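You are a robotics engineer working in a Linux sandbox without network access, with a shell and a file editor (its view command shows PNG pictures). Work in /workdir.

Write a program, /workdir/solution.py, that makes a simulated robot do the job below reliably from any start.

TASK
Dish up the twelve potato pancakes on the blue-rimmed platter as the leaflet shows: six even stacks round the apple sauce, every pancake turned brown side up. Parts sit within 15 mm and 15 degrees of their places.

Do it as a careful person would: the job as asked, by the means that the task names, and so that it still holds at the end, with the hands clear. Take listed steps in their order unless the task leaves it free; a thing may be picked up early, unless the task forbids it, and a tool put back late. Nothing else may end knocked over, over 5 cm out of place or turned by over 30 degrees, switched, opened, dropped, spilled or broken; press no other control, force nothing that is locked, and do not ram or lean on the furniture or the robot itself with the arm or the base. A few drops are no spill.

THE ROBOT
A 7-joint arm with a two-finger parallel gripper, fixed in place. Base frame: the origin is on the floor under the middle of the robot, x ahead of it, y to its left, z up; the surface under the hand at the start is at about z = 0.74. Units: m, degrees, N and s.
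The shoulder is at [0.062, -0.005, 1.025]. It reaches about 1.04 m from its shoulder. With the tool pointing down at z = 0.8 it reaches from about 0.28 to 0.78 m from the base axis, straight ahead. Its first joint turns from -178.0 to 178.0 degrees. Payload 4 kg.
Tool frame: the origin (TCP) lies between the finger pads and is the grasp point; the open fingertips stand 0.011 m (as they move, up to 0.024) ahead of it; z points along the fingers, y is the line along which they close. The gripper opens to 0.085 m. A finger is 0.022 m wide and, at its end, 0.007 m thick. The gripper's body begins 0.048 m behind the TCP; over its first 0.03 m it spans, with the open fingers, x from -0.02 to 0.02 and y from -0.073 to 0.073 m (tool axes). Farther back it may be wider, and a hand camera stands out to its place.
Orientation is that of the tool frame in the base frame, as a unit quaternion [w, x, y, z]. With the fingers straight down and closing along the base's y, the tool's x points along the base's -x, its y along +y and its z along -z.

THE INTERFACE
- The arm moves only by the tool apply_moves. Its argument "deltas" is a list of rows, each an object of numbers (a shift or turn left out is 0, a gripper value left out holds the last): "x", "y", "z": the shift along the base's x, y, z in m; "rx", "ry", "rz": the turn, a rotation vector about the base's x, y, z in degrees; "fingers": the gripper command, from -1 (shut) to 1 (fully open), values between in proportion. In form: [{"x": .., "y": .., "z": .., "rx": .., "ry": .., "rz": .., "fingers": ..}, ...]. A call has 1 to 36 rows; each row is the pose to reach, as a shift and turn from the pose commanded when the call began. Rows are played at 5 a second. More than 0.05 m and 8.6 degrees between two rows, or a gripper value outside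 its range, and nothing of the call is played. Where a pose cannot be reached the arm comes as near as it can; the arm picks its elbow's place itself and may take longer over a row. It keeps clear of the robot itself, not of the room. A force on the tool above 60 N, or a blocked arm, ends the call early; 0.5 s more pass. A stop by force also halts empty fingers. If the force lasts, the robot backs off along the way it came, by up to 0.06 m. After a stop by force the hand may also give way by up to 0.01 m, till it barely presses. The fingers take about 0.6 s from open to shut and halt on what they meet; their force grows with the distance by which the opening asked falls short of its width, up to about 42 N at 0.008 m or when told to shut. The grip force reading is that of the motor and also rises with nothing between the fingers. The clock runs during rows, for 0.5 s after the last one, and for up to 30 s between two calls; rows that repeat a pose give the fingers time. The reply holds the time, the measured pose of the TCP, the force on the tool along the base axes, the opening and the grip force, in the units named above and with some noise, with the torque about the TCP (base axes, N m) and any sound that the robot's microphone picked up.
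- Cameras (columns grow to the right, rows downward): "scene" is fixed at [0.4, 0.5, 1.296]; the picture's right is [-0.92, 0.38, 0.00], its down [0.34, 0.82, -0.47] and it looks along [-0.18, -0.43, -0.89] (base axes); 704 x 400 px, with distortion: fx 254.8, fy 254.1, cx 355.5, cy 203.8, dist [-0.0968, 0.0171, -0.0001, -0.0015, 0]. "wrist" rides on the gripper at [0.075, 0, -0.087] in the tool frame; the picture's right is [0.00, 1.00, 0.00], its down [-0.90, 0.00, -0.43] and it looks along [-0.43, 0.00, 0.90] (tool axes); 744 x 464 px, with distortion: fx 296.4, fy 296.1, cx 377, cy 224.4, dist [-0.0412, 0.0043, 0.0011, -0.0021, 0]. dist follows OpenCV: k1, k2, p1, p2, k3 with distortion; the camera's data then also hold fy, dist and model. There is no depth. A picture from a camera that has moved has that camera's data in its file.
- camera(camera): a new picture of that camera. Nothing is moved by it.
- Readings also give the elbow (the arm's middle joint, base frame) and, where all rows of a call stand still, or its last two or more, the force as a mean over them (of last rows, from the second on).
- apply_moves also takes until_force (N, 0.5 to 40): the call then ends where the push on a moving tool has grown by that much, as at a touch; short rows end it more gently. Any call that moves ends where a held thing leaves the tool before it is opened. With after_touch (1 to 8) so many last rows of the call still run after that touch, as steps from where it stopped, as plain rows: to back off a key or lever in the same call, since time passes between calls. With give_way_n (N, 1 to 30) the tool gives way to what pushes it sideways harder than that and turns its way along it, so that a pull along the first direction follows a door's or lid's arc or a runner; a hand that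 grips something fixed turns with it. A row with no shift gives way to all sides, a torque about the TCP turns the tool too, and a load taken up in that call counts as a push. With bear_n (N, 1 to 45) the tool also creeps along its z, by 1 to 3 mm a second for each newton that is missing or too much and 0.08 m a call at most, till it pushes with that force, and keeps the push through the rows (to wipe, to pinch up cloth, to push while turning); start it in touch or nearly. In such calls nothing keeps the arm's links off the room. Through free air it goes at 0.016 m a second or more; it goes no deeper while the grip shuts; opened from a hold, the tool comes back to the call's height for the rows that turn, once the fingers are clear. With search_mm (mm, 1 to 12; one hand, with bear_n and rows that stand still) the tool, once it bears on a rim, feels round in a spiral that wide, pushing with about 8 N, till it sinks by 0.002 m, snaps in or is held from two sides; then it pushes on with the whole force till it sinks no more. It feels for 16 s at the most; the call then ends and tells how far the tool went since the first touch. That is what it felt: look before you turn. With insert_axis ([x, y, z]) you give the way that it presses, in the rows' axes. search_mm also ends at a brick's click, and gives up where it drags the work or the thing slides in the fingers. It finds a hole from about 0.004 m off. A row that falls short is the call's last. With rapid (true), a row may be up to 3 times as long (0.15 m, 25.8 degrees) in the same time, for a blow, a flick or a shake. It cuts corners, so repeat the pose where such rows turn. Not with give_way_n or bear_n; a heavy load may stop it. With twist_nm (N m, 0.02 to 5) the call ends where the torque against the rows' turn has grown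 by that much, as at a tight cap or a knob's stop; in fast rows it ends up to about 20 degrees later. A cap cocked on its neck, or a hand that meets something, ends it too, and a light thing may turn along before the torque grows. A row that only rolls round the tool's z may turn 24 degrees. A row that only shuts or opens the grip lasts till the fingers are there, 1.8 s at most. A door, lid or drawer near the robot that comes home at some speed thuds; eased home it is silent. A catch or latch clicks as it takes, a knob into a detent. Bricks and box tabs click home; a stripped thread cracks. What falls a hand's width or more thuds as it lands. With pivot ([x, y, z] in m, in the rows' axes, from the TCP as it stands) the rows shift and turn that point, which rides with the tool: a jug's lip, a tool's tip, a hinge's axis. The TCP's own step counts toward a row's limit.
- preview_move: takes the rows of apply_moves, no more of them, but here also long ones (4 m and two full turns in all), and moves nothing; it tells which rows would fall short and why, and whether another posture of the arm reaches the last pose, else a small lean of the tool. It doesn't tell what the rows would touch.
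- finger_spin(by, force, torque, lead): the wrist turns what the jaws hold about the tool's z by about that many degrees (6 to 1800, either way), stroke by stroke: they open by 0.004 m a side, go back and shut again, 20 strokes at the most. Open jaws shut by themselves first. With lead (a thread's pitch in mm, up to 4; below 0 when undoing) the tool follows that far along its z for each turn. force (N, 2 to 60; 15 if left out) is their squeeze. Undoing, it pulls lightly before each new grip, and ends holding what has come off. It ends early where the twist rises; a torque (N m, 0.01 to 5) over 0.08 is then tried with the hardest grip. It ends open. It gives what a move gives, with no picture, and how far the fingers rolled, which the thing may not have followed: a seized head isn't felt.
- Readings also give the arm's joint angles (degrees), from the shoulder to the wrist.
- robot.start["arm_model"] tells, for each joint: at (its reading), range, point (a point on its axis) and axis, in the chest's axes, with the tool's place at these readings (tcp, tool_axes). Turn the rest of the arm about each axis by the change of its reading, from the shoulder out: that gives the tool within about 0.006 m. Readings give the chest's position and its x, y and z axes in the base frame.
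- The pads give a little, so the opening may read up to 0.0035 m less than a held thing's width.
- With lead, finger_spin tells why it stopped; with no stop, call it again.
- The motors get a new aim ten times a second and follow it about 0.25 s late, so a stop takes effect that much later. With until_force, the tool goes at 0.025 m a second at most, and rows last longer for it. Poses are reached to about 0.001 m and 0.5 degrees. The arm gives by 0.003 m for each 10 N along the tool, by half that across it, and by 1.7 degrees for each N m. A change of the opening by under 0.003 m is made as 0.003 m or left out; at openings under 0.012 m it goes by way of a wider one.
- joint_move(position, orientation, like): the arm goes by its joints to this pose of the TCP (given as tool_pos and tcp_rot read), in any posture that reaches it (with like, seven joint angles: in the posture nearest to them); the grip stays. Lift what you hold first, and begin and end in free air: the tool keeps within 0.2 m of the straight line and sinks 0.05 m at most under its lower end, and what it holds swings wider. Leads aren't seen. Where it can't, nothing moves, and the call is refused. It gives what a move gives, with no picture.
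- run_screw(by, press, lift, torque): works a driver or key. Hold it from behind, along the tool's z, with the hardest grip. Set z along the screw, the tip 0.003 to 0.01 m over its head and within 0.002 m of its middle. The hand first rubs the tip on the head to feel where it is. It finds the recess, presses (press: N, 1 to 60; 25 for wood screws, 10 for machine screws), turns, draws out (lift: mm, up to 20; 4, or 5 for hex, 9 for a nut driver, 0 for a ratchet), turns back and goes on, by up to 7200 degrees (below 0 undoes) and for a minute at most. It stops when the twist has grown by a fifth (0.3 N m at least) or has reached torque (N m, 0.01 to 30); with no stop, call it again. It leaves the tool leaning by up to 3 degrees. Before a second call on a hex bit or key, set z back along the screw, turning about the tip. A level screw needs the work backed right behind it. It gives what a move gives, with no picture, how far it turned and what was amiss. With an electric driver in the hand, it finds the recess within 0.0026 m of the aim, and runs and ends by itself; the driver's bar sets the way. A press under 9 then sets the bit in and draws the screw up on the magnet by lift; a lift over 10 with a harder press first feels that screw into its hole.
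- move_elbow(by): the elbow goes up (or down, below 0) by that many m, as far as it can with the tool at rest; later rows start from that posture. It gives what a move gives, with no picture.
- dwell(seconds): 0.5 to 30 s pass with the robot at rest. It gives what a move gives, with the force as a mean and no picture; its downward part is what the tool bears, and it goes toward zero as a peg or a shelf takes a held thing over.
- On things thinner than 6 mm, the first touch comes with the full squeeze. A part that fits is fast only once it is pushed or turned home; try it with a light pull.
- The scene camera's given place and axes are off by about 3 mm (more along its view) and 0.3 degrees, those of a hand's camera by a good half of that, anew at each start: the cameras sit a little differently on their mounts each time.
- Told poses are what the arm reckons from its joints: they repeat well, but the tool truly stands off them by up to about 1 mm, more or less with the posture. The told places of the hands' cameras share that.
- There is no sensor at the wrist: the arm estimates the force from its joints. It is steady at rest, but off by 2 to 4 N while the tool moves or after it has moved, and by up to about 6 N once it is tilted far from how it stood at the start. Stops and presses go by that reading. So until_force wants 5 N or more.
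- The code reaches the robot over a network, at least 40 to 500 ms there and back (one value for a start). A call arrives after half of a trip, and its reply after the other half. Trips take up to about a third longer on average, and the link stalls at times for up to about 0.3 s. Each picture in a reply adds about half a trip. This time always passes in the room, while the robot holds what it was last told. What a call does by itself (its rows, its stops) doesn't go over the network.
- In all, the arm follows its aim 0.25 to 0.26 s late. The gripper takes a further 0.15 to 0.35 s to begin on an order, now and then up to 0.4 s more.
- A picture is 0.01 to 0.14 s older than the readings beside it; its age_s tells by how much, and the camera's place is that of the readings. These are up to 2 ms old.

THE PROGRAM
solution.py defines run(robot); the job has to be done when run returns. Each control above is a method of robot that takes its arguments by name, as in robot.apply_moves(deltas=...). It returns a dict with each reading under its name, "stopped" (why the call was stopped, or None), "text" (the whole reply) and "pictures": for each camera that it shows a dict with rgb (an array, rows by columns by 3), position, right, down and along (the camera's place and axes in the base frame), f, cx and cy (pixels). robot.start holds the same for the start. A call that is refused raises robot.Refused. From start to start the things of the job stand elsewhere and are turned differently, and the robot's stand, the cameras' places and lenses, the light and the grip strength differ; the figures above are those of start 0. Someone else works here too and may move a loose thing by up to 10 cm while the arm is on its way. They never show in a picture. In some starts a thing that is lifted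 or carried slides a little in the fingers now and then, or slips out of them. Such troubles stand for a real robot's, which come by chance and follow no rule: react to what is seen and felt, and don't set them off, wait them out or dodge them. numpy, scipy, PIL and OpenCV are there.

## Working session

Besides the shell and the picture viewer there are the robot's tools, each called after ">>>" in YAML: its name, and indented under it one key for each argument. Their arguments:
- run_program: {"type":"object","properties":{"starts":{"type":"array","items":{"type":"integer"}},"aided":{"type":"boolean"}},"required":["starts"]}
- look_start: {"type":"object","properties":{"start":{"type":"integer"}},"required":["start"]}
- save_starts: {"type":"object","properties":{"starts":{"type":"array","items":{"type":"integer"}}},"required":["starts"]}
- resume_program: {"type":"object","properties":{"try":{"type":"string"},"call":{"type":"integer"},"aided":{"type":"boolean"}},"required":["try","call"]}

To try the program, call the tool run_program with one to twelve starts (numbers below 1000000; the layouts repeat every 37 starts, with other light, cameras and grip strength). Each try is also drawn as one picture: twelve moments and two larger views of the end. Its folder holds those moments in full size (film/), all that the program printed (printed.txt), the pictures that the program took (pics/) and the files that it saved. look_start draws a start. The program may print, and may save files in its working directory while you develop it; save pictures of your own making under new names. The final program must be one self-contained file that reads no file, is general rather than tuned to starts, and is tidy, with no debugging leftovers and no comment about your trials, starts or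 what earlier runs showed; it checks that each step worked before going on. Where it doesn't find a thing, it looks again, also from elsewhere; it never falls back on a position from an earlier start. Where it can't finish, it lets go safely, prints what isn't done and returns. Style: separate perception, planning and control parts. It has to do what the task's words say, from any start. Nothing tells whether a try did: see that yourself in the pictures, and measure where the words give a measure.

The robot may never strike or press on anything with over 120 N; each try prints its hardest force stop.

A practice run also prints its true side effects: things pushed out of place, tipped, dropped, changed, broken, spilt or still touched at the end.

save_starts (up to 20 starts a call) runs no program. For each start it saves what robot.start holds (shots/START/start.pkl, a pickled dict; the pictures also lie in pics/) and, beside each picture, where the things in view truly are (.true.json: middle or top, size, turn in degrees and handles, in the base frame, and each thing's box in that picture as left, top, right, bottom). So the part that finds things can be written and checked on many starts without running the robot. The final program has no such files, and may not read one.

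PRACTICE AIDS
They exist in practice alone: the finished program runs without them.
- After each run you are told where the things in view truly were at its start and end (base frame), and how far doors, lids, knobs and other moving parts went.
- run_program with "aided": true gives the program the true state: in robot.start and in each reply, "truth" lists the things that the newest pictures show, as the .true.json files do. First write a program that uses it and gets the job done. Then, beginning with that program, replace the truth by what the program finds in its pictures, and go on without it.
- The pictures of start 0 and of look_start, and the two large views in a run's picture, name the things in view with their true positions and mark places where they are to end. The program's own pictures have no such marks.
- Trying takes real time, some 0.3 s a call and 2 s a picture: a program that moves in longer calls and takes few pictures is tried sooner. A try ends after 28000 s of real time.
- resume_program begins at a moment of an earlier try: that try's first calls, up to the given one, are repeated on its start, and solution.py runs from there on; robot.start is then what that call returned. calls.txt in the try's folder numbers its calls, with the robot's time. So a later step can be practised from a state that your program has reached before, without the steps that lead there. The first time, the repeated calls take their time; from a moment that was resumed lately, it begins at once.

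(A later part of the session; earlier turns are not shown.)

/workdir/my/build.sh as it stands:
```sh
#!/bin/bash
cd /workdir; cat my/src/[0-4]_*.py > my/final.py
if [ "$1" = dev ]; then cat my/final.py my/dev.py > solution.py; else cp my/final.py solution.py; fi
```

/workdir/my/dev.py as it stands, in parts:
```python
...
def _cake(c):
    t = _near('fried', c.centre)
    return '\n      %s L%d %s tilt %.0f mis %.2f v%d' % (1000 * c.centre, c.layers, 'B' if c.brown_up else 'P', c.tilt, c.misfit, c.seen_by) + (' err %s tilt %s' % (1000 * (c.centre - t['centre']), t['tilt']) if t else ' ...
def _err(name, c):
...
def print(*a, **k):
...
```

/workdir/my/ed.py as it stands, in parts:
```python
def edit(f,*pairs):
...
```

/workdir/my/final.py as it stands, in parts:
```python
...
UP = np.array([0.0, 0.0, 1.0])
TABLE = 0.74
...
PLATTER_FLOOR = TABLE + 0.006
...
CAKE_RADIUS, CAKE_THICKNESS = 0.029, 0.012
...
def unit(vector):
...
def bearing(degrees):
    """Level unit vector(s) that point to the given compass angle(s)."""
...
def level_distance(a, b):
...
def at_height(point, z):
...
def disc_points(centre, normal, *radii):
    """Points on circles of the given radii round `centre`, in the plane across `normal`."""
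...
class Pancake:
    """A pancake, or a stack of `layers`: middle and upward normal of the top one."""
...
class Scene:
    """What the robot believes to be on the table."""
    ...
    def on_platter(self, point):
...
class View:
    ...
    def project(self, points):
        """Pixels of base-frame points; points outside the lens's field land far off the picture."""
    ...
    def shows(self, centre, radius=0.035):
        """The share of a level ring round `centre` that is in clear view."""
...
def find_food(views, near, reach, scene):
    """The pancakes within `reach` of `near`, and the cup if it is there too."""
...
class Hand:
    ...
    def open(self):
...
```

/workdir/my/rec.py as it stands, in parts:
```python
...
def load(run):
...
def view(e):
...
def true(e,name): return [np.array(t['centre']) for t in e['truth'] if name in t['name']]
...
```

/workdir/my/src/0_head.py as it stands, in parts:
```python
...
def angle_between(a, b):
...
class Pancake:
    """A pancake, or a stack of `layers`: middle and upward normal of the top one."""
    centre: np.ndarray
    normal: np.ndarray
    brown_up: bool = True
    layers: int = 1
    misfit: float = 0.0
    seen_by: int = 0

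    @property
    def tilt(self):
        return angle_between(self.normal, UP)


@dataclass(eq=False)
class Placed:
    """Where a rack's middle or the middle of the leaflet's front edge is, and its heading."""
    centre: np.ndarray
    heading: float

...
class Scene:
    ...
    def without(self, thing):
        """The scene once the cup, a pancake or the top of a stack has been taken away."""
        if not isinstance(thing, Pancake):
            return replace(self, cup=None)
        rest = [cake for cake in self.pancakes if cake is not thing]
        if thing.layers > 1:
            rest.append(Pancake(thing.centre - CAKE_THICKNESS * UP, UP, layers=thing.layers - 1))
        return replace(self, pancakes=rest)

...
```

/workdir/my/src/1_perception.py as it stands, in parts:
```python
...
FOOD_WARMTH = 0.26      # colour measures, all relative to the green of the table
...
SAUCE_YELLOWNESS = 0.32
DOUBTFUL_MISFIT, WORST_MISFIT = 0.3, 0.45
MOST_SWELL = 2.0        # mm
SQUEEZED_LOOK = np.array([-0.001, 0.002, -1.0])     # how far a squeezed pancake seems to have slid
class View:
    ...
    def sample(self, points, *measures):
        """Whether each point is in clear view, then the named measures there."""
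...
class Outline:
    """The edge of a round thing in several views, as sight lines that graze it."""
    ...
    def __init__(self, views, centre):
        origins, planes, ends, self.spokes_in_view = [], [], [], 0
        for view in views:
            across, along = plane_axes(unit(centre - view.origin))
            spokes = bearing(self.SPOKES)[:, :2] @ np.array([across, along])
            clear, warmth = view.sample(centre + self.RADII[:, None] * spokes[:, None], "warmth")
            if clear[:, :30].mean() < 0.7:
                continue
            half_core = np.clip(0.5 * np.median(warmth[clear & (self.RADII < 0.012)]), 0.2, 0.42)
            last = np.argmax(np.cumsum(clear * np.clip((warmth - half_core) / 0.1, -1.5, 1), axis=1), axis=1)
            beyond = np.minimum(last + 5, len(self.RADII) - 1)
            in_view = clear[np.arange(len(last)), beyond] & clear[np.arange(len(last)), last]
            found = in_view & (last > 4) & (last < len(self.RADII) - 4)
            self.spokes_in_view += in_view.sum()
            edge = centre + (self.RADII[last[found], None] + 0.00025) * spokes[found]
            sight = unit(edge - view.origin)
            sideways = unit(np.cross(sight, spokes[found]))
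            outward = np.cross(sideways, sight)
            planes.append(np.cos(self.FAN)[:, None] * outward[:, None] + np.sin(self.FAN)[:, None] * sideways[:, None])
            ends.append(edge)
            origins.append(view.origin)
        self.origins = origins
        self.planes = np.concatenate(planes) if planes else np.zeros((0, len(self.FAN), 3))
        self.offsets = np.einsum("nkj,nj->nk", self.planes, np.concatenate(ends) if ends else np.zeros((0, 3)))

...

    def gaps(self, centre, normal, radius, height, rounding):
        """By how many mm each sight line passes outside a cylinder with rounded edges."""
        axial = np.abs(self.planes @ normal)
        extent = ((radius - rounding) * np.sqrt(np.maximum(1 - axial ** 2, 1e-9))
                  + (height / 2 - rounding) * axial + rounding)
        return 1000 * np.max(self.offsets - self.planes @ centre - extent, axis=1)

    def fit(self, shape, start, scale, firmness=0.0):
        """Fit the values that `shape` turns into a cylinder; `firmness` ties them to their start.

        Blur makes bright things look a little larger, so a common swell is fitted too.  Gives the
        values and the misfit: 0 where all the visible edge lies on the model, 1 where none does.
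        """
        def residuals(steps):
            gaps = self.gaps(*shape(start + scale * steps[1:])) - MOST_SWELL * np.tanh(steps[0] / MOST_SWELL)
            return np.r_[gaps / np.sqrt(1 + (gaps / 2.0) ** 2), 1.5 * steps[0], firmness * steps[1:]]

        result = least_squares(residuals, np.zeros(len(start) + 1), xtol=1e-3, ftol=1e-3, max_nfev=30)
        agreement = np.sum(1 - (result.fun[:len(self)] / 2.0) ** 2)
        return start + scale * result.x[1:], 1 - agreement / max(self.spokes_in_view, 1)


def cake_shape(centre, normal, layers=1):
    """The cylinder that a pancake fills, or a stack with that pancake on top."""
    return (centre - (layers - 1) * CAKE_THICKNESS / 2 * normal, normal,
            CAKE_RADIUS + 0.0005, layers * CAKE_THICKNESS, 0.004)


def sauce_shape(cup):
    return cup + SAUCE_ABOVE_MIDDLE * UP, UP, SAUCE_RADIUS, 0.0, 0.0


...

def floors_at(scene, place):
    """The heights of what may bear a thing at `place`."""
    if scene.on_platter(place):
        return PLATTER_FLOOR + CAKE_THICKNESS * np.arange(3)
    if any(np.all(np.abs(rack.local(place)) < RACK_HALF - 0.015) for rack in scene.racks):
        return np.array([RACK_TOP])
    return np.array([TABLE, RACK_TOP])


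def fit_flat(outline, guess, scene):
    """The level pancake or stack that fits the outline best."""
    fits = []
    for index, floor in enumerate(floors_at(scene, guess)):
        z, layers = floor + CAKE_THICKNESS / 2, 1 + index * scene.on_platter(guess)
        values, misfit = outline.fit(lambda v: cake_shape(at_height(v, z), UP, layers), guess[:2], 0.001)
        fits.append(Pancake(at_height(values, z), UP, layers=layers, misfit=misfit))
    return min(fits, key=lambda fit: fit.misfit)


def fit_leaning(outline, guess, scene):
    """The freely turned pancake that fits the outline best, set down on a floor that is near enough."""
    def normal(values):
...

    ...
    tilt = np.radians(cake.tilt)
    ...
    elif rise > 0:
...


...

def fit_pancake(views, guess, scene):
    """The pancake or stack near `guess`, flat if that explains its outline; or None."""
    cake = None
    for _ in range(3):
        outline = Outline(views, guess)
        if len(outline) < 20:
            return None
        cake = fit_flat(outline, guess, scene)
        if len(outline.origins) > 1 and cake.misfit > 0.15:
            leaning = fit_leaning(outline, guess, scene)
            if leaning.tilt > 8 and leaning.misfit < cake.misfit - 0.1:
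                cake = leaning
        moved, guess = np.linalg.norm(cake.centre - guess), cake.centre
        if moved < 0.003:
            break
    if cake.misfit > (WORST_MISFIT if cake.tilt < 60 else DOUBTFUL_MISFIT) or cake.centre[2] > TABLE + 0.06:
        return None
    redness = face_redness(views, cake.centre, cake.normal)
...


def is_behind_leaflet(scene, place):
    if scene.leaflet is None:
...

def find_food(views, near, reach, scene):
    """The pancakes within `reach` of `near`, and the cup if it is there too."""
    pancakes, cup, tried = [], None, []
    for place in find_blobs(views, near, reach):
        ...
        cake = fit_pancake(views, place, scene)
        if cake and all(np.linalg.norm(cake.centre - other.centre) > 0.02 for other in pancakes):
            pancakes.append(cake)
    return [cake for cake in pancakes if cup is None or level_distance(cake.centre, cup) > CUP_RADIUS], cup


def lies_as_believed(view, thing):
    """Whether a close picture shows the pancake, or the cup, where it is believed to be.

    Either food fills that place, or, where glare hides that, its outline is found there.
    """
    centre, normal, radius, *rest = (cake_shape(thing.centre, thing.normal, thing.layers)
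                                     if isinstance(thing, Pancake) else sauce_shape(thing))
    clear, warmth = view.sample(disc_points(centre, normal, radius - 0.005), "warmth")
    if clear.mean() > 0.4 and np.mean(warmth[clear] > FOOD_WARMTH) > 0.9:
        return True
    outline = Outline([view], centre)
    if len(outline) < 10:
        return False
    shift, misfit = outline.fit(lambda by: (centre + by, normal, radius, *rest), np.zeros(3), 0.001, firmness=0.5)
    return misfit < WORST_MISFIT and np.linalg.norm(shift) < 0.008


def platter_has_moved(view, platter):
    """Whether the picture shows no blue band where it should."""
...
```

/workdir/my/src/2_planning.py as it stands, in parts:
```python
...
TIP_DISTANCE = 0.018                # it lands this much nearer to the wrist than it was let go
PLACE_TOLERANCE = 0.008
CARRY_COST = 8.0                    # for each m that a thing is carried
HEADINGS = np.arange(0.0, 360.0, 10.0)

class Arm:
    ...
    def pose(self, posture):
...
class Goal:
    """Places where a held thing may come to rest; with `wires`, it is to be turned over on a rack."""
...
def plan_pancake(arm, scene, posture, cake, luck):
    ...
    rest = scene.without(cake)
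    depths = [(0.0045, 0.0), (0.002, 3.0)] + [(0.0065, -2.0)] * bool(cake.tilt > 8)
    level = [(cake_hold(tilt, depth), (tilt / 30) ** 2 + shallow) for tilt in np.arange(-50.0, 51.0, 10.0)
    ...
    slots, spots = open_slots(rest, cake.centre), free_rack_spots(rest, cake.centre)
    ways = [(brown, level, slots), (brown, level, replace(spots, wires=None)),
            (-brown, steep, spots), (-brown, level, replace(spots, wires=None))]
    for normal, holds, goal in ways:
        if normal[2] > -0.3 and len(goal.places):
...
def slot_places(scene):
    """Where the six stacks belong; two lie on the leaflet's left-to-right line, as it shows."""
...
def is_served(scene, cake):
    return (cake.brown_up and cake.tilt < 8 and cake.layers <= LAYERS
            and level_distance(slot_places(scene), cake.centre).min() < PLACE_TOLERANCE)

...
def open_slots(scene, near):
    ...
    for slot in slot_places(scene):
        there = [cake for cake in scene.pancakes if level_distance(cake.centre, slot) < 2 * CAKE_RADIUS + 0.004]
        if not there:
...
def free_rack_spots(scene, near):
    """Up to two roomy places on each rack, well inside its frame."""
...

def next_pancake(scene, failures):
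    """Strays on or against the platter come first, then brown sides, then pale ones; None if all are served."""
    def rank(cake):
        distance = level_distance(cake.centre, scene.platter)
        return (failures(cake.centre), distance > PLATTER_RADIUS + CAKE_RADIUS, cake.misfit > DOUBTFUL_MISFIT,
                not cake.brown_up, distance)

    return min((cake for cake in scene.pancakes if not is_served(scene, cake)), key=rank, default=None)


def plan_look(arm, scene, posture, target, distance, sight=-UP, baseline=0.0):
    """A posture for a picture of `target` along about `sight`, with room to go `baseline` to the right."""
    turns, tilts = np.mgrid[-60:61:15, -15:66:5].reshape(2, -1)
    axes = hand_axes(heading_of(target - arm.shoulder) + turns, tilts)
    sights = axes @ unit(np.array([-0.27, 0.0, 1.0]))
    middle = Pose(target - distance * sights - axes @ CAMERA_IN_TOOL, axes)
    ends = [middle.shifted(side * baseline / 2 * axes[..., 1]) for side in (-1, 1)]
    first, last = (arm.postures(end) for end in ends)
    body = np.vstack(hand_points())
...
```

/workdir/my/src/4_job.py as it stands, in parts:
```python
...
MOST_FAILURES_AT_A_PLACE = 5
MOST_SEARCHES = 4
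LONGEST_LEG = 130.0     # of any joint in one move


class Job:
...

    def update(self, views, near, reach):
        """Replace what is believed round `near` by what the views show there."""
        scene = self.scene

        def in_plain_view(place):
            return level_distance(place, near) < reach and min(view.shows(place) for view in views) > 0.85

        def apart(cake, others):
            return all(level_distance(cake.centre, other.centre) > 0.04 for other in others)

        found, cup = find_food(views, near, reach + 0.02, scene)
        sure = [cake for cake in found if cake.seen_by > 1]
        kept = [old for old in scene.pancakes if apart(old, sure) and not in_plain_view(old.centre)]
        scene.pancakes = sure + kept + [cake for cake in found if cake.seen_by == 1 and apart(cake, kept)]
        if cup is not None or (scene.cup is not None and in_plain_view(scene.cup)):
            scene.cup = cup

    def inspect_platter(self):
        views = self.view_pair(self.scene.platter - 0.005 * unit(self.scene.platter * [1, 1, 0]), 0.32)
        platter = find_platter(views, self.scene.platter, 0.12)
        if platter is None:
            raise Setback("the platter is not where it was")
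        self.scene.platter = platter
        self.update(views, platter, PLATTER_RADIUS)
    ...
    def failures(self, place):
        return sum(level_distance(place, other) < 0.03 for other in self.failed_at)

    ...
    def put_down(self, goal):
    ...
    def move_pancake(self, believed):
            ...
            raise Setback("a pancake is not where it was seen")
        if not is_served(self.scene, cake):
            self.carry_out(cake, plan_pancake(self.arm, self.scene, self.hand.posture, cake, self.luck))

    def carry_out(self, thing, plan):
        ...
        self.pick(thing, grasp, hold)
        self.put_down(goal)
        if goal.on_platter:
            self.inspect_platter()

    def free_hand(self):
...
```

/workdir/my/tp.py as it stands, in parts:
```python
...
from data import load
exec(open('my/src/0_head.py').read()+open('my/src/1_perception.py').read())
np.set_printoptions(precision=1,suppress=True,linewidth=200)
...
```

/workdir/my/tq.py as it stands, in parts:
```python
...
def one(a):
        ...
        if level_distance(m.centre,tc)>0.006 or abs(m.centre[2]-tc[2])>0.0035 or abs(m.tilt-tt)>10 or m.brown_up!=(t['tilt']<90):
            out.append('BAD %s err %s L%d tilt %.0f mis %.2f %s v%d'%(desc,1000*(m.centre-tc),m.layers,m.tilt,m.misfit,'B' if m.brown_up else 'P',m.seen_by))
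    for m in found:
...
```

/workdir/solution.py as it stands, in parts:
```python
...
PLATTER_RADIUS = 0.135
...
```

View /workdir/my/m.png

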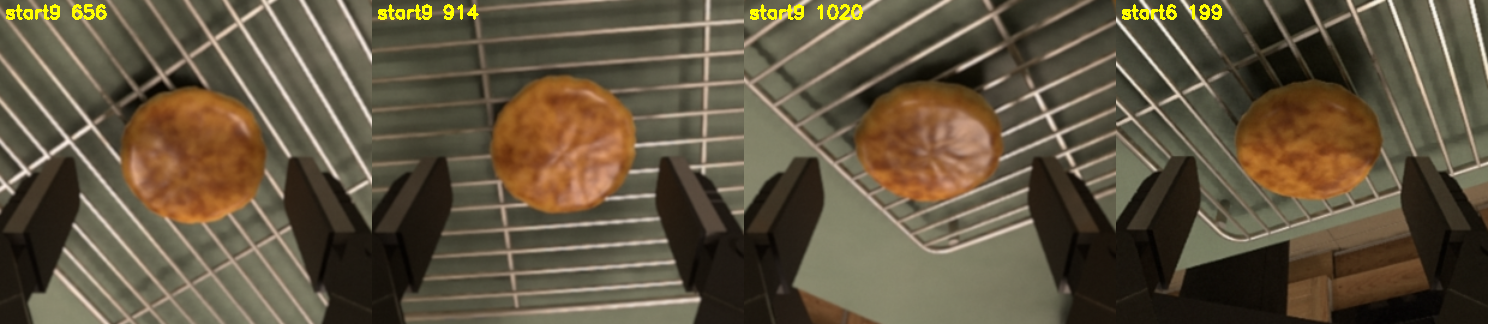

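```bash
cd /workdir; cp -r my/src my/src_014; python3 - <<'E'
import sys
sys.path.insert(0,'my'); from ed import edit
edit('src/1_perception.py',
("DOUBTFUL_MISFIT, WORST_MISFIT = 0.3, 0.45","DOUBTFUL_MISFIT, WORST_MISFIT, WORST_MISFIT_IF_TOUCHING = 0.3, 0.45, 0.65"),
("def fit_flat(outline, guess, scene):","def fit_leaning",'''def fit_flat(outline, guess, scene, stacked):
    """The level pancake that fits the outline best; if `stacked`, those that bear it lie right under it."""
    fits = []
    for index, floor in enumerate(floors_at(scene, guess)):
        z, layers = floor + CAKE_THICKNESS / 2, 1 + index * (stacked and scene.on_platter(guess))
        values, misfit = outline.fit(lambda v: cake_shape(at_height(v, z), UP, layers), guess[:2], 0.001)
        fits.append(Pancake(at_height(values, z), UP, layers=layers, misfit=misfit))
    return min(fits, key=lambda fit: fit.misfit)


'''),
("def fit_pancake(views, guess, scene):","def fit_pancake(views, guess, scene, alone=True):"),
('''"""The pancake or stack near `guess`, flat if that explains its outline; or None."""''','''"""The pancake or stack near `guess`, flat if that explains its outline; or None.

    One that is not `alone` overlaps others, which hide a part of its outline.
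    """'''),
("cake = fit_flat(outline, guess, scene)","cake = fit_flat(outline, guess, scene, stacked=alone)"),
("leaning.misfit < cake.misfit - 0.1:","leaning.misfit < cake.misfit - (0.1 if alone else 0.04):"),
("""    if cake.misfit > (WORST_MISFIT if cake.tilt < 60 else DOUBTFUL_MISFIT) or cake.centre[2] > TABLE + 0.06:
""","""    worst = DOUBTFUL_MISFIT if cake.tilt > 60 else WORST_MISFIT if alone else WORST_MISFIT_IF_TOUCHING
    if cake.misfit > worst or cake.centre[2] > TABLE + 0.06:
"""),
("def is_behind_leaflet(",'''def is_filled_with_food(view, centre, normal, radius):
    """Whether the view shows food all round, just inside the given circle."""
    clear, warmth = view.sample(disc_points(centre, normal, radius - 0.005), "warmth")
    return clear.mean() > 0.4 and np.mean(warmth[clear] > FOOD_WARMTH) > 0.9


def fit_heap(views, place, scene):
    """The pancakes that may lie over one another round `place`, the best-fitting first."""
    cakes = [fit_pancake(views, guess, scene, alone=False) for guess in place + 0.014 * bearing(np.arange(0, 360, 60))]
    return sorted((cake for cake in cakes if cake and cake.seen_by > 1
                   and any(is_filled_with_food(view, cake.centre, cake.normal, CAKE_RADIUS) for view in views)),
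                  key=lambda cake: cake.misfit)


def is_behind_leaflet('''),
("""        if cake and all(np.linalg.norm(cake.centre - other.centre) > 0.02 for other in pancakes):
            pancakes.append(cake)
    return [cake for cake in pancakes if""","""        if scene.on_platter(place) and (cake is None or cake.misfit > HEAP):
            heaped += fit_heap(views, place, scene)
        elif cake and all(np.linalg.norm(cake.centre - other.centre) > 0.02 for other in pancakes):
            pancakes.append(cake)
    for cake in sorted(heaped, key=lambda cake: cake.misfit):
        if all(np.linalg.norm(cake.centre - other.centre) > (0.012 if other in heaped else 0.02) for other in pancakes):
            pancakes.append(cake)
    return [cake for cake in pancakes if"""),
("pancakes, cup, tried = [], None, []","pancakes, heaped, cup, tried = [], [], None, []"),
("MOST_SWELL = 2.0 ","HEAP = 0.4\nMOST_SWELL = 2.0 "),
("""    clear, warmth = view.sample(disc_points(centre, normal, radius - 0.005), "warmth")
    if clear.mean() > 0.4 and np.mean(warmth[clear] > FOOD_WARMTH) > 0.9:
        return True
    outline""","""    if is_filled_with_food(view, centre, normal, radius):
        return True
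    outline"""),
("""            last = np.argmax(np.cumsum(clear * np.clip((warmth - half_core) / 0.1, -1.5, 1), axis=1), axis=1)
""","""            votes = np.clip((warmth - half_core) / 0.1, -1.5, np.where(self.RADII < 0.035, 1.0, 0.2))
            last = np.argmax(np.cumsum(clear * votes, axis=1), axis=1)
"""))
E
my/build.sh dev; time python3 my/tq.py '015*' '014*'; for m in 0 12 012; do Q=1 MULTI=$m python3 my/tq.py '015*'; done
```

```text
15_start21 4 x 346 p BAD true z764 tilt 0 nb [13.] err [ 1.8 -0.4 4.2] L1 tilt 12 mis 0.38 B v2
15_start21 5 x 386 c EXTRA 17 mm off, L1 tilt 41 mis 0.49
15_start21 2 x 328 c BAD true z764 tilt 180 nb [6.] err [ -1.3 4.1 -12. ] L1 tilt 0 mis 0.16 P v2
15_start21 2 x 382 p BAD true z764 tilt 180 nb [11.] err [ 2.4 -1.8 -5.5] L1 tilt 18 mis 0.23 P v2
15_start21 2 x 386 c BAD true z764 tilt 180 nb [23. 59.] err [ 0.2 -0.8 -9.5] L1 tilt 8 mis 0.50 P v2
15_start23 1 x 220 c MISS true z764 tilt 180 nb [38. 42.]
15_start23 2 x 261 c MISS true z764 tilt 180 nb [46. 48. 36.]
15_start23 1 x 261 c BAD true z768 tilt 156 nb [48. 25.] err [-0.3 1.7 6.2] L1 tilt 27 mis 0.48 P v2
15_start23 2 x 348 c BAD true z764 tilt 0 nb [24.] err [-0.5 -2.5 7. ] L1 tilt 19 mis 0.26 B v2
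15_start23 2 x 370 c BAD true z764 tilt 180 nb [17.] err [ 0.2 -0.6 6.8] L1 tilt 19 mis 0.35 P v2
15_start23 2 x 370 c MISS true z764 tilt 180 nb [33. 50.]
15_start23 1 x 370 c BAD true z764 tilt 180 nb [7.] err [ 2.6 -1.8 -7.4] L1 tilt 13 mis 0.23 P v2
15_start24 1 x 245 c MISS true z774 tilt 160 nb [36. 23.]
15_start24 1 x 283 c BAD true z764 tilt 180 nb [47. 11.] err [ 1.7 -11.1 -12. ] L1 tilt 0 mis 0.40 P v2
14_start20 1 x 118 c BAD true z759 tilt 17 nb [] err [ 1. 0.6 -4.7] L1 tilt 22 mis 0.06 B v2
14_start20 2 x 439 c BAD true z764 tilt 0 nb [2.] err [-0.3 -7.4 5.1] L1 tilt 14 mis 0.06 B v2
14_start9 3 x 840 c BAD true z759 tilt 18 nb [49. 57. 59.] err [0.5 3.8 5. ] L2 tilt 0 mis 0.40 B v2
14_start9 4 x 1282 p BAD true z759 tilt 16 nb [48. 57. 58.] err [-1.6 1.9 -7. ] L1 tilt 0 mis 0.40 B v2
263 pairs 126 odd 539 cakes 38 faults
16 pairs 16 odd 43 cakes 8 faults
16 pairs 16 odd 34 cakes 8 faults
16 pairs 16 odd 27 cakes 6 faults
real	1m28.048s
user	2m48.775s
sys	0m3.602s
```

```bash
cd /workdir; cp my/src/1_perception.py my/perc_heap.py; cp my/src_014/1_perception.py my/src/1_perception.py; python3 - <<'E'
import sys
sys.path.insert(0,'my'); from ed import edit
edit('src/0_head.py',
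('''    """A pancake, or a stack of `layers`: middle and upward normal of the top one."""''','''    """A pancake, or a stack of `layers`: middle and upward normal of the top one; those below lie `skew` aside."""'''),
("""    seen_by: int = 0
""","""    seen_by: int = 0
    skew: np.ndarray = field(default_factory=lambda: np.zeros(3))
"""),
("""        return angle_between(self.normal, UP)
""","""        return angle_between(self.normal, UP)

    @property
    def centres(self):
        \"\"\"The middles of all layers, from the top down.\"\"\"
        depth = np.arange(self.layers)[:, None]
        return self.centre - depth * CAKE_THICKNESS * UP + (depth > 0) * self.skew
"""),
("Pancake(thing.centre - CAKE_THICKNESS * UP, UP, layers=thing.layers - 1)","Pancake(thing.centres[1], UP, layers=thing.layers - 1)"))
edit('src/1_perception.py',
("DOUBTFUL_MISFIT, WORST_MISFIT = 0.3, 0.45","GOOD_MISFIT, DOUBTFUL_MISFIT, WORST_MISFIT, WORST_MISFIT_ON_PLATTER = 0.15, 0.3, 0.45, 0.6"),
("    def gaps(self, centre, normal, radius, height, rounding):","    def fit(self",'''    def gaps(self, centres, normal, radius, height, rounding):
        """By how many mm each sight line passes outside one or more like cylinders with rounded edges."""
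        axial = np.abs(self.planes @ normal)
        extent = ((radius - rounding) * np.sqrt(np.maximum(1 - axial ** 2, 1e-9))
                  + (height / 2 - rounding) * axial + rounding)
        return 1000 * np.min([np.max(self.offsets - self.planes @ centre - extent, axis=1)
                              for centre in np.atleast_2d(centres)], axis=0)

'''),
("`shape` turns into a cylinder;","`shape` turns into cylinders;"),
("def cake_shape(centre, normal, layers=1):","def sauce_shape",'''def cake_shape(centres, normal):
    return centres, normal, CAKE_RADIUS + 0.0005, CAKE_THICKNESS, 0.004


'''),
("def fit_flat(outline, guess, scene):","def fit_leaning",'''def fit_flat(outline, guess, scene):
    """The level pancake or stack that fits the outline best; a stack is skew if that fits much better."""
    def fit(start, z, layers):
        def cake(values):
            skew = at_height(values[2:], 0.0) if len(values) > 2 else np.zeros(3)
            return Pancake(at_height(values, z), UP, layers=layers, skew=skew)

        values, misfit = outline.fit(lambda v: cake_shape(cake(v).centres, UP), start, 0.001)
        return replace(cake(values), misfit=misfit)

    heights = floors_at(scene, guess) + CAKE_THICKNESS / 2
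    on_platter = scene.on_platter(guess)
    best = min((fit(guess[:2], z, 1 + index * on_platter) for index, z in enumerate(heights)), key=misfit_of)
    if on_platter and len(outline.origins) > 1 and best.misfit > GOOD_MISFIT:
        skew = min((fit(np.r_[guess[:2] - aside / 2, aside], heights[layers - 1], layers) for layers in (2, 3)
                    for aside in 0.016 * bearing(np.arange(0, 360, 60))[:, :2]), key=misfit_of)
        if skew.misfit < best.misfit - 0.05:
            return skew
    return best


'''),
("def floors_at(scene, place):",'''def misfit_of(cake):
    return cake.misfit


def floors_at(scene, place):'''),
("len(outline.origins) > 1 and cake.misfit > 0.15:","len(outline.origins) > 1 and cake.misfit > GOOD_MISFIT:"),
("""        moved, guess = np.linalg.norm(cake.centre - guess), cake.centre
""","""        moved, guess = np.linalg.norm(cake.centre + cake.skew / 2 - guess), cake.centre + cake.skew / 2
"""),
("""    if cake.misfit > (WORST_MISFIT if cake.tilt < 60 else DOUBTFUL_MISFIT) or cake.centre[2] > TABLE + 0.06:
""","""    worst = WORST_MISFIT_ON_PLATTER if scene.on_platter(cake.centre) else WORST_MISFIT
    if cake.misfit > (worst if cake.tilt < 60 else DOUBTFUL_MISFIT) or cake.centre[2] > TABLE + 0.06:
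"""),
("def lies_as_believed(view, thing):","def platter_has_moved",'''def lies_as_believed(view, thing):
    """Whether a close picture shows the pancake, or the cup, where it is believed to be.

    Either food fills that place, or, where glare hides that, its outline is found there.
    """
    centres, normal, radius, *rest = (cake_shape(thing.centres, thing.normal) if isinstance(thing, Pancake)
                                      else sauce_shape(thing[None]))
    clear, warmth = view.sample(disc_points(centres[0], normal, radius - 0.005), "warmth")
    if clear.mean() > 0.4 and np.mean(warmth[clear] > FOOD_WARMTH) > 0.9:
        return True
    outline = Outline([view], centres[0])
    if len(outline) < 10:
        return False
    shift, misfit = outline.fit(lambda by: (centres + by, normal, radius, *rest), np.zeros(3), 0.001, firmness=0.5)
    return misfit < WORST_MISFIT and np.linalg.norm(shift) < 0.008


'''),
("""            last = np.argmax(np.cumsum(clear * np.clip((warmth - half_core) / 0.1, -1.5, 1), axis=1), axis=1)
""","""            votes = np.clip((warmth - half_core) / 0.1, -1.5, np.where(self.RADII < 0.035, 1.0, 0.2))
            last = np.argmax(np.cumsum(clear * votes, axis=1), axis=1)
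"""))
s=open('my/tq.py').read()
s=s.replace("mis %.2f %s v%d'%(desc,","mis %.2f %s v%d sk%.0f'%(desc,").replace("else 'P',m.seen_by)","else 'P',m.seen_by,1000*np.linalg.norm(m.skew))")
open('my/tq.py','w').write(s)
E
my/build.sh dev; time python3 my/tq.py '015*' '014*'; for m in 12 012; do Q=1 MULTI=$m python3 my/tq.py '015*'; done
```

```text
15_start21 3 x 364 c BAD true z760 tilt 161 nb [57. 45.] err [-3.9 4. 4. ] L2 tilt 0 mis 0.39 P v2 sk48
15_start21 1 x 279 c BAD true z760 tilt 159 nb [35.] err [ 2.1 0.1 -8. ] L1 tilt 0 mis 0.49 P v2 sk0
15_start23 1 x 220 c MISS true z764 tilt 180 nb [38. 42.]
15_start23 2 x 261 c MISS true z764 tilt 180 nb [46. 48. 36.]
15_start23 1 x 261 c BAD true z768 tilt 156 nb [48. 25.] err [-1.1 4.5 -4. ] L2 tilt 0 mis 0.33 P v2 sk20
15_start24 1 x 241 p EXTRA 10 mm off, L2 tilt 0 mis 0.45
15_start24 1 x 245 c BAD true z774 tilt 160 nb [36. 23.] err [ 1.4 1.1 -10. ] L2 tilt 0 mis 0.45 P v2 sk23
15_start24 1 x 283 c MISS true z765 tilt 145 nb [52. 47. 35. 58.]
15_start24 1 x 283 c BAD true z760 tilt 19 nb [35. 42.] err [ 2.8 -2.8 4. ] L2 tilt 0 mis 0.58 B v2 sk0
14_start18 1 x 487 c BAD true z752 tilt 0 nb [] err [-6.8 11.4 12. ] L2 tilt 0 mis 0.13 B v2 sk14
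14_start20 1 x 118 c BAD true z759 tilt 17 nb [] err [ 1. 0.6 -4.7] L1 tilt 22 mis 0.06 B v2 sk0
14_start9 1 x 141 c BAD true z759 tilt 17 nb [42.] err [3.2 4.7 5. ] L2 tilt 0 mis 0.30 B v2 sk3
14_start9 5 x 840 c BAD true z759 tilt 18 nb [49. 57. 59.] err [0.5 3.8 5. ] L2 tilt 0 mis 0.40 B v2 sk0
14_start9 6 x 1282 p BAD true z759 tilt 16 nb [48. 57. 58.] err [-1.6 1.9 -7. ] L1 tilt 0 mis 0.40 B v2 sk0
263 pairs 126 odd 539 cakes 26 faults
16 pairs 16 odd 34 cakes 8 faults
16 pairs 16 odd 27 cakes 8 faults
real	1m28.031s
user	2m49.904s
sys	0m2.833s
```

```bash
cd /workdir; python3 - <<'E'
import sys
sys.path.insert(0,'my'); from ed import edit
edit('src/1_perception.py',
("leaning.misfit < cake.misfit - 0.1:","leaning.misfit < cake.misfit - (0.1 if cake.misfit < DOUBTFUL_MISFIT else 0.02):"),
("if skew.misfit < best.misfit - 0.05:","if skew.misfit < best.misfit - 0.08:"))
E
my/build.sh dev; python3 my/tq.py '015*' '014*'; for m in 12; do MULTI=$m python3 my/tq.py '015*'; done
```

```text
15_start21 2 x 328 c BAD true z764 tilt 180 nb [6.] err [ -1.3 4.1 -12. ] L1 tilt 0 mis 0.16 P v2 sk0
15_start21 1 x 315 c EXTRA 13 mm off, L1 tilt 0 mis 0.36
15_start23 1 x 220 c MISS true z764 tilt 180 nb [38. 42.]
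15_start23 2 x 261 c MISS true z764 tilt 180 nb [46. 48. 36.]
15_start23 1 x 261 c BAD true z768 tilt 156 nb [48. 25.] err [-1.1 4.5 -4. ] L2 tilt 0 mis 0.33 P v2 sk20
15_start24 1 x 241 p EXTRA 10 mm off, L2 tilt 0 mis 0.45
15_start24 1 x 245 c BAD true z774 tilt 160 nb [36. 23.] err [ 1.4 1.1 -10. ] L2 tilt 0 mis 0.45 P v2 sk23
15_start24 1 x 283 c MISS true z765 tilt 145 nb [52. 47. 35. 58.]
15_start24 1 x 317 p BAD true z752 tilt 0 nb [52. 58. 42.] err [ 1.7 -1.8 4.4] L1 tilt 13 mis 0.48 B v2 sk0
14_start18 1 x 487 c BAD true z752 tilt 0 nb [] err [-6.6 11.5 12. ] L2 tilt 0 mis 0.14 B v2 sk14
14_start20 1 x 118 c BAD true z759 tilt 17 nb [] err [ 1. 0.6 -4.7] L1 tilt 22 mis 0.06 B v2 sk0
14_start20 1 x 439 c BAD true z764 tilt 0 nb [2.] err [-0.3 -7.4 5.1] L1 tilt 14 mis 0.06 B v2 sk0
14_start9 1 x 840 c BAD true z752 tilt 0 nb [49.] err [1.7 1.5 3.9] L1 tilt 11 mis 0.29 B v2 sk0
14_start9 3 x 1088 p BAD true z759 tilt 16 nb [48. 57. 58.] err [-1.1 2.4 -3.8] L1 tilt 10 mis 0.30 B v2 sk0
263 pairs 126 odd 539 cakes 18 faults
15_start21 1 x 279 m BAD true z760 tilt 159 nb [35.] err [1.8 1.3 4. ] L2 tilt 0 mis 0.43 P v4 sk33
15_start23 1 x 220 m MISS true z764 tilt 180 nb [38. 42.]
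15_start23 1 x 261 m MISS true z764 tilt 180 nb [46. 48. 36.]
15_start23 1 x 261 m BAD true z768 tilt 156 nb [48. 25.] err [-1.2 4.8 -4. ] L2 tilt 0 mis 0.45 P v4 sk20
15_start24 1 x 245 m BAD true z774 tilt 160 nb [36. 23.] err [ 2. -0.4 2. ] L3 tilt 0 mis 0.55 P v4 sk21
15_start24 1 x 283 m MISS true z765 tilt 145 nb [52. 47. 35. 58.]
16 pairs 16 odd 34 cakes 6 faults
```

```bash
cd /workdir; cat > my/tq1.py <<'E'
exec(open('/workdir/my/rec.py').read().split("if __name__")[0])
ims=[]
for run,n,z,tilt in (('015_start21',328,0.764,180),('014_start18',487,0.752,0),('014_start20',439,0.764,0)):
    R=load(run); V=[view(R[k]) for k in (n-2,n)]; e=R[n]; pl=at_height(true(e,'round platter')[0],PLATTER_FLOOR); sc=Scene(platter=pl,cup=true(e,'sauce cup')[0])
    found,_=find_food(V,pl,0.155,sc)
    for t in e['truth']:
        c=np.array(t['centre'])
        if 'fried' not in t['name'] or abs(c[2]-z)>0.001 or not sc.on_platter(c) or min(v.shows(c) for v in V)<0.9: continue
        m=min(found,key=lambda k:level_distance(k.centre,c))
        if level_distance(m.centre,c)>0.02 or abs(m.centre[2]-z)<0.003 or any(level_distance(u,c)<0.02 and u[2]>z+0.005 for u in true(e,'fried')): continue
        o=Outline(V,c); print(run,n,'dist',[round(float(np.linalg.norm(v.origin-c)),2) for v in V],'slant',[round(float(angle_between(unit(v.origin-c),UP))) for v in V],'between',angle_between(unit(V[0].origin-c),unit(V[1].origin-c)).round(),
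          [round(float(o.fit(lambda v:cake_shape(Pancake(at_height(v,0.74+0.012*L),UP,layers=L).centres,UP),c[:2],0.001)[1]),2) for L in (1,2,3)])
        for k,v in zip((n-2,n),V):
            p=v.project(c).astype(int); ims.append(cv2.resize(cv2.copyMakeBorder(cv2.imread(R[k]['file']),60,60,60,60,0)[p[1]:p[1]+120,p[0]:p[0]+120],None,fx=2,fy=2))
cv2.imwrite('/workdir/my/m.png',np.hstack(ims))
E
python3 my/tq1.py
```

```text
015_start21 328 dist [0.27, 0.33] slant [22, 42] between 19.0 [0.16, 0.24, 0.49]
014_start18 487 dist [0.4, 0.33] slant [49, 37] between 15.0 [0.21, 0.56, 0.58]
014_start20 439 dist [0.3, 0.38] slant [34, 49] between 15.0 [0.28, 0.2, 0.44]
```

View /workdir/my/m.png

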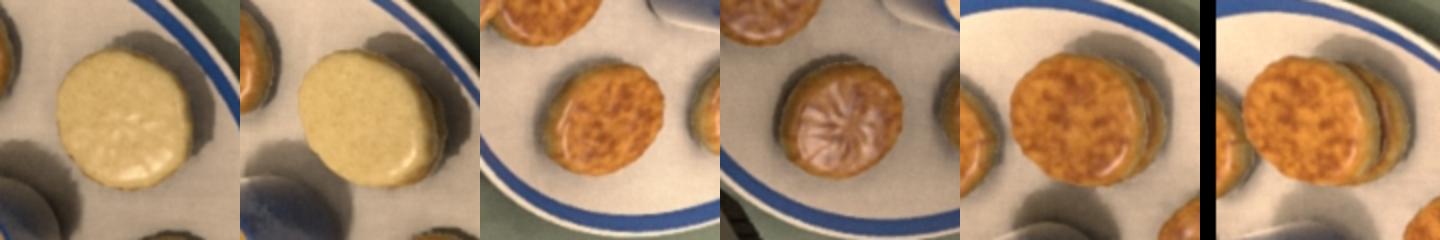

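```bash
cd /workdir; python3 - <<'E'
import sys
sys.path.insert(0,'my'); from ed import edit
edit('src/1_perception.py',("if skew.misfit < best.misfit - 0.08:","if skew.misfit < best.misfit - 0.05:"))
edit('src/2_planning.py',
("PLACE_TOLERANCE = 0.008\n","PLACE_TOLERANCE = 0.008\nTOUCHING = 2 * CAKE_RADIUS + 0.004  # between the middles of two pancakes\n"),
("[(0.0065, -2.0)] * bool(cake.tilt > 8)","[(0.0065, -2.0)] * bool(cake.tilt > 8 or scene.on_platter(cake.centre))"),
("""    ways = [(brown, level, slots), (brown, level, replace(spots, wires=None)),
            (-brown, steep, spots), (-brown, level, replace(spots, wires=None))]
""","""    elsewhere = Goal(free_rack_spots(scene, cake.centre).places, on_platter=False)
    ways = [(brown, level, slots), (brown, level, elsewhere), (-brown, steep, spots), (-brown, level, elsewhere)]
"""),
("""            and level_distance(slot_places(scene), cake.centre).min() < PLACE_TOLERANCE)""",
"""            and np.linalg.norm(cake.skew) < PLACE_TOLERANCE
            and level_distance(slot_places(scene), cake.centre).min() < PLACE_TOLERANCE)"""),
("level_distance(cake.centre, slot) < 2 * CAKE_RADIUS + 0.004]","level_distance(cake.centres, slot).min() < TOUCHING]"),
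("def next_pancake(scene, failures):","def plan_look",'''def next_pancake(scene, failures):
    """Strays on or against the platter come first, then brown sides, then pale ones; None if all are served.

    Served pancakes have to make room for a stray that could not be taken from between them.
    """
    def rank(cake):
        distance = level_distance(cake.centre, scene.platter)
        in_the_way = distance < PLATTER_RADIUS + CAKE_RADIUS
        return (not in_the_way, failures(cake.centre), -cake.centre[2] * in_the_way,
                cake.misfit > DOUBTFUL_MISFIT, not cake.brown_up, distance)

    strays = [cake for cake in scene.pancakes if not is_served(scene, cake)]
    neighbours = [cake for stray in strays if failures(stray.centre) > 2
                  for cake in scene.pancakes if level_distance(cake.centre, stray.centre) < TOUCHING]
    return min(strays + neighbours, key=rank, default=None)


'''))
edit('src/4_job.py',
("    def update(self, views, near, reach):","    def inspect_platter",'''    def update(self, views, near, reach):
        """Replace what is believed round `near` by what the views show; the platter only from above it."""
        scene = self.scene

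        def counts(place):
            return level_distance(near, scene.platter) < PLATTER_RADIUS or not scene.on_platter(place)

        def in_plain_view(place):
            return (counts(place) and level_distance(place, near) < reach
                    and min(view.shows(place) for view in views) > 0.85)

        def apart(cake, others):
            return all(level_distance(cake.centre, other.centre) > 0.04 for other in others)

        found, cup = find_food(views, near, reach + 0.02, scene)
        sure, unsure = ([cake for cake in found if counts(cake.centre) and (cake.seen_by > 1) == twice]
                        for twice in (True, False))
        kept = [old for old in scene.pancakes if apart(old, sure) and not in_plain_view(old.centre)]
        scene.pancakes = sure + kept + [cake for cake in unsure if apart(cake, kept)]
        if (cup is not None and counts(cup)) or (scene.cup is not None and in_plain_view(scene.cup)):
            scene.cup = cup

'''),
("        if not is_served(self.scene, cake):\n","        if is_served(self.scene, believed) or not is_served(self.scene, cake):\n"),
("""        self.put_down(goal)
        if goal.on_platter:
""","""        self.put_down(goal)
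        self.failed_at = [place for place in self.failed_at if level_distance(place, self.working_at) > SAME_PLACE]
        if goal.on_platter or self.scene.on_platter(grasp.pose.place):
"""),
("level_distance(place, other) < 0.03 for other in self.failed_at","level_distance(place, other) < SAME_PLACE for other in self.failed_at"),
("MOST_SEARCHES = 4\n","MOST_SEARCHES = 4\nSAME_PLACE = 0.03\n"))
s=open('my/dev.py').read()
s=s.replace("mis %.2f v%d' % (1000 * c.centre, c.layers, 'B' if c.brown_up else 'P', c.tilt, c.misfit, c.seen_by)","mis %.2f v%d sk%.0f' % (1000 * c.centre, c.layers, 'B' if c.brown_up else 'P', c.tilt, c.misfit, c.seen_by, 1000 * np.linalg.norm(c.skew))")
open('my/dev.py','w').write(s)
E
my/build.sh dev; Q=1 python3 my/tq.py '011*' '012*'; cat my/tp.py | head -30; (echo "SEED=None;MOST_DROPS=5;P_DROP=0.4"; cat my/sab.py) >> solution.py
```

```text
455 pairs 0 odd 816 cakes 0 faults
import sys,time; sys.path.insert(0,'/workdir/my')
from data import load
exec(open('my/src/0_head.py').read()+open('my/src/1_perception.py').read())
np.set_printoptions(precision=1,suppress=True,linewidth=200)
D=load()
def mk(e): return View(e['cam'],Pose(e['p'],e['R']),e['opening'])
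def cmp(c,T):
    t=min(T,key=lambda t:np.linalg.norm(t['centre']-c.centre)); e=1000*(c.centre-t['centre'])
    tt=min(t['tilt'],180-t['tilt'])
    return t,e,tt
for k,d in D.items():
    t0=time.time()
    V=[mk(e) for e in d['log']]; T=[t for t in d['all'] if 'fried' in t['name']]
    tp=np.array([t['centre'] for t in d['all'] if t['name']=='round platter'][0])
    tc=np.array([t['centre'] for t in d['all'] if 'sauce cup' in t['name']][0])
    sc=Scene(); sc.platter=find_platter(V[:3],[0.45,0.1],0.5)
    s='%d platter %s'%(k,1000*(sc.platter-tp)[:2])
    for i in range(2):
        r=find_rack(V[:3],sc.platter,0.45,[sc.platter]+[r.centre for r in sc.racks])
        if r is None: s+=' NO RACK'; continue
        sc.racks.append(r); t=min([t for t in d['all'] if t['name']=='draining rack'],key=lambda t:level_distance(t['centre'],r.centre))
        s+=' rack %s %.0f'%(1000*(r.centre-t['centre'])[:2],(r.heading-t['yaw'])%180-90)
    l=find_leaflet(V,sc.platter); t=[t for t in d['all'] if 'platter leaflet' in t['name']][0]
    s+=' leaf '+('None' if l is None else '%s %.0f'%(1000*l.local(np.array(t['centre'])),l.heading-t['yaw']-90))
    t1=time.time()
    P,cup=find_food(V[:3],sc.platter,0.55,sc)
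    print(s,'cup',None if cup is None else 1000*(cup-tc),len(P),'t %.1f %.1f'%(t1-t0,time.time()-t1))
    for c in P:
        t,e,tt=cmp(c,T)
        if np.abs(e).max()>7 or abs(tt-c.tilt)>6 or c.brown_up!=(t['tilt']<90) or abs(0-BROWN_REDNESS)<0.07: print('     S',e,'tilt %.0f/%.0f'%(c.tilt,t['tilt']),'mis %.2f red %.2f v%d'%(c.misfit,0,0))
```

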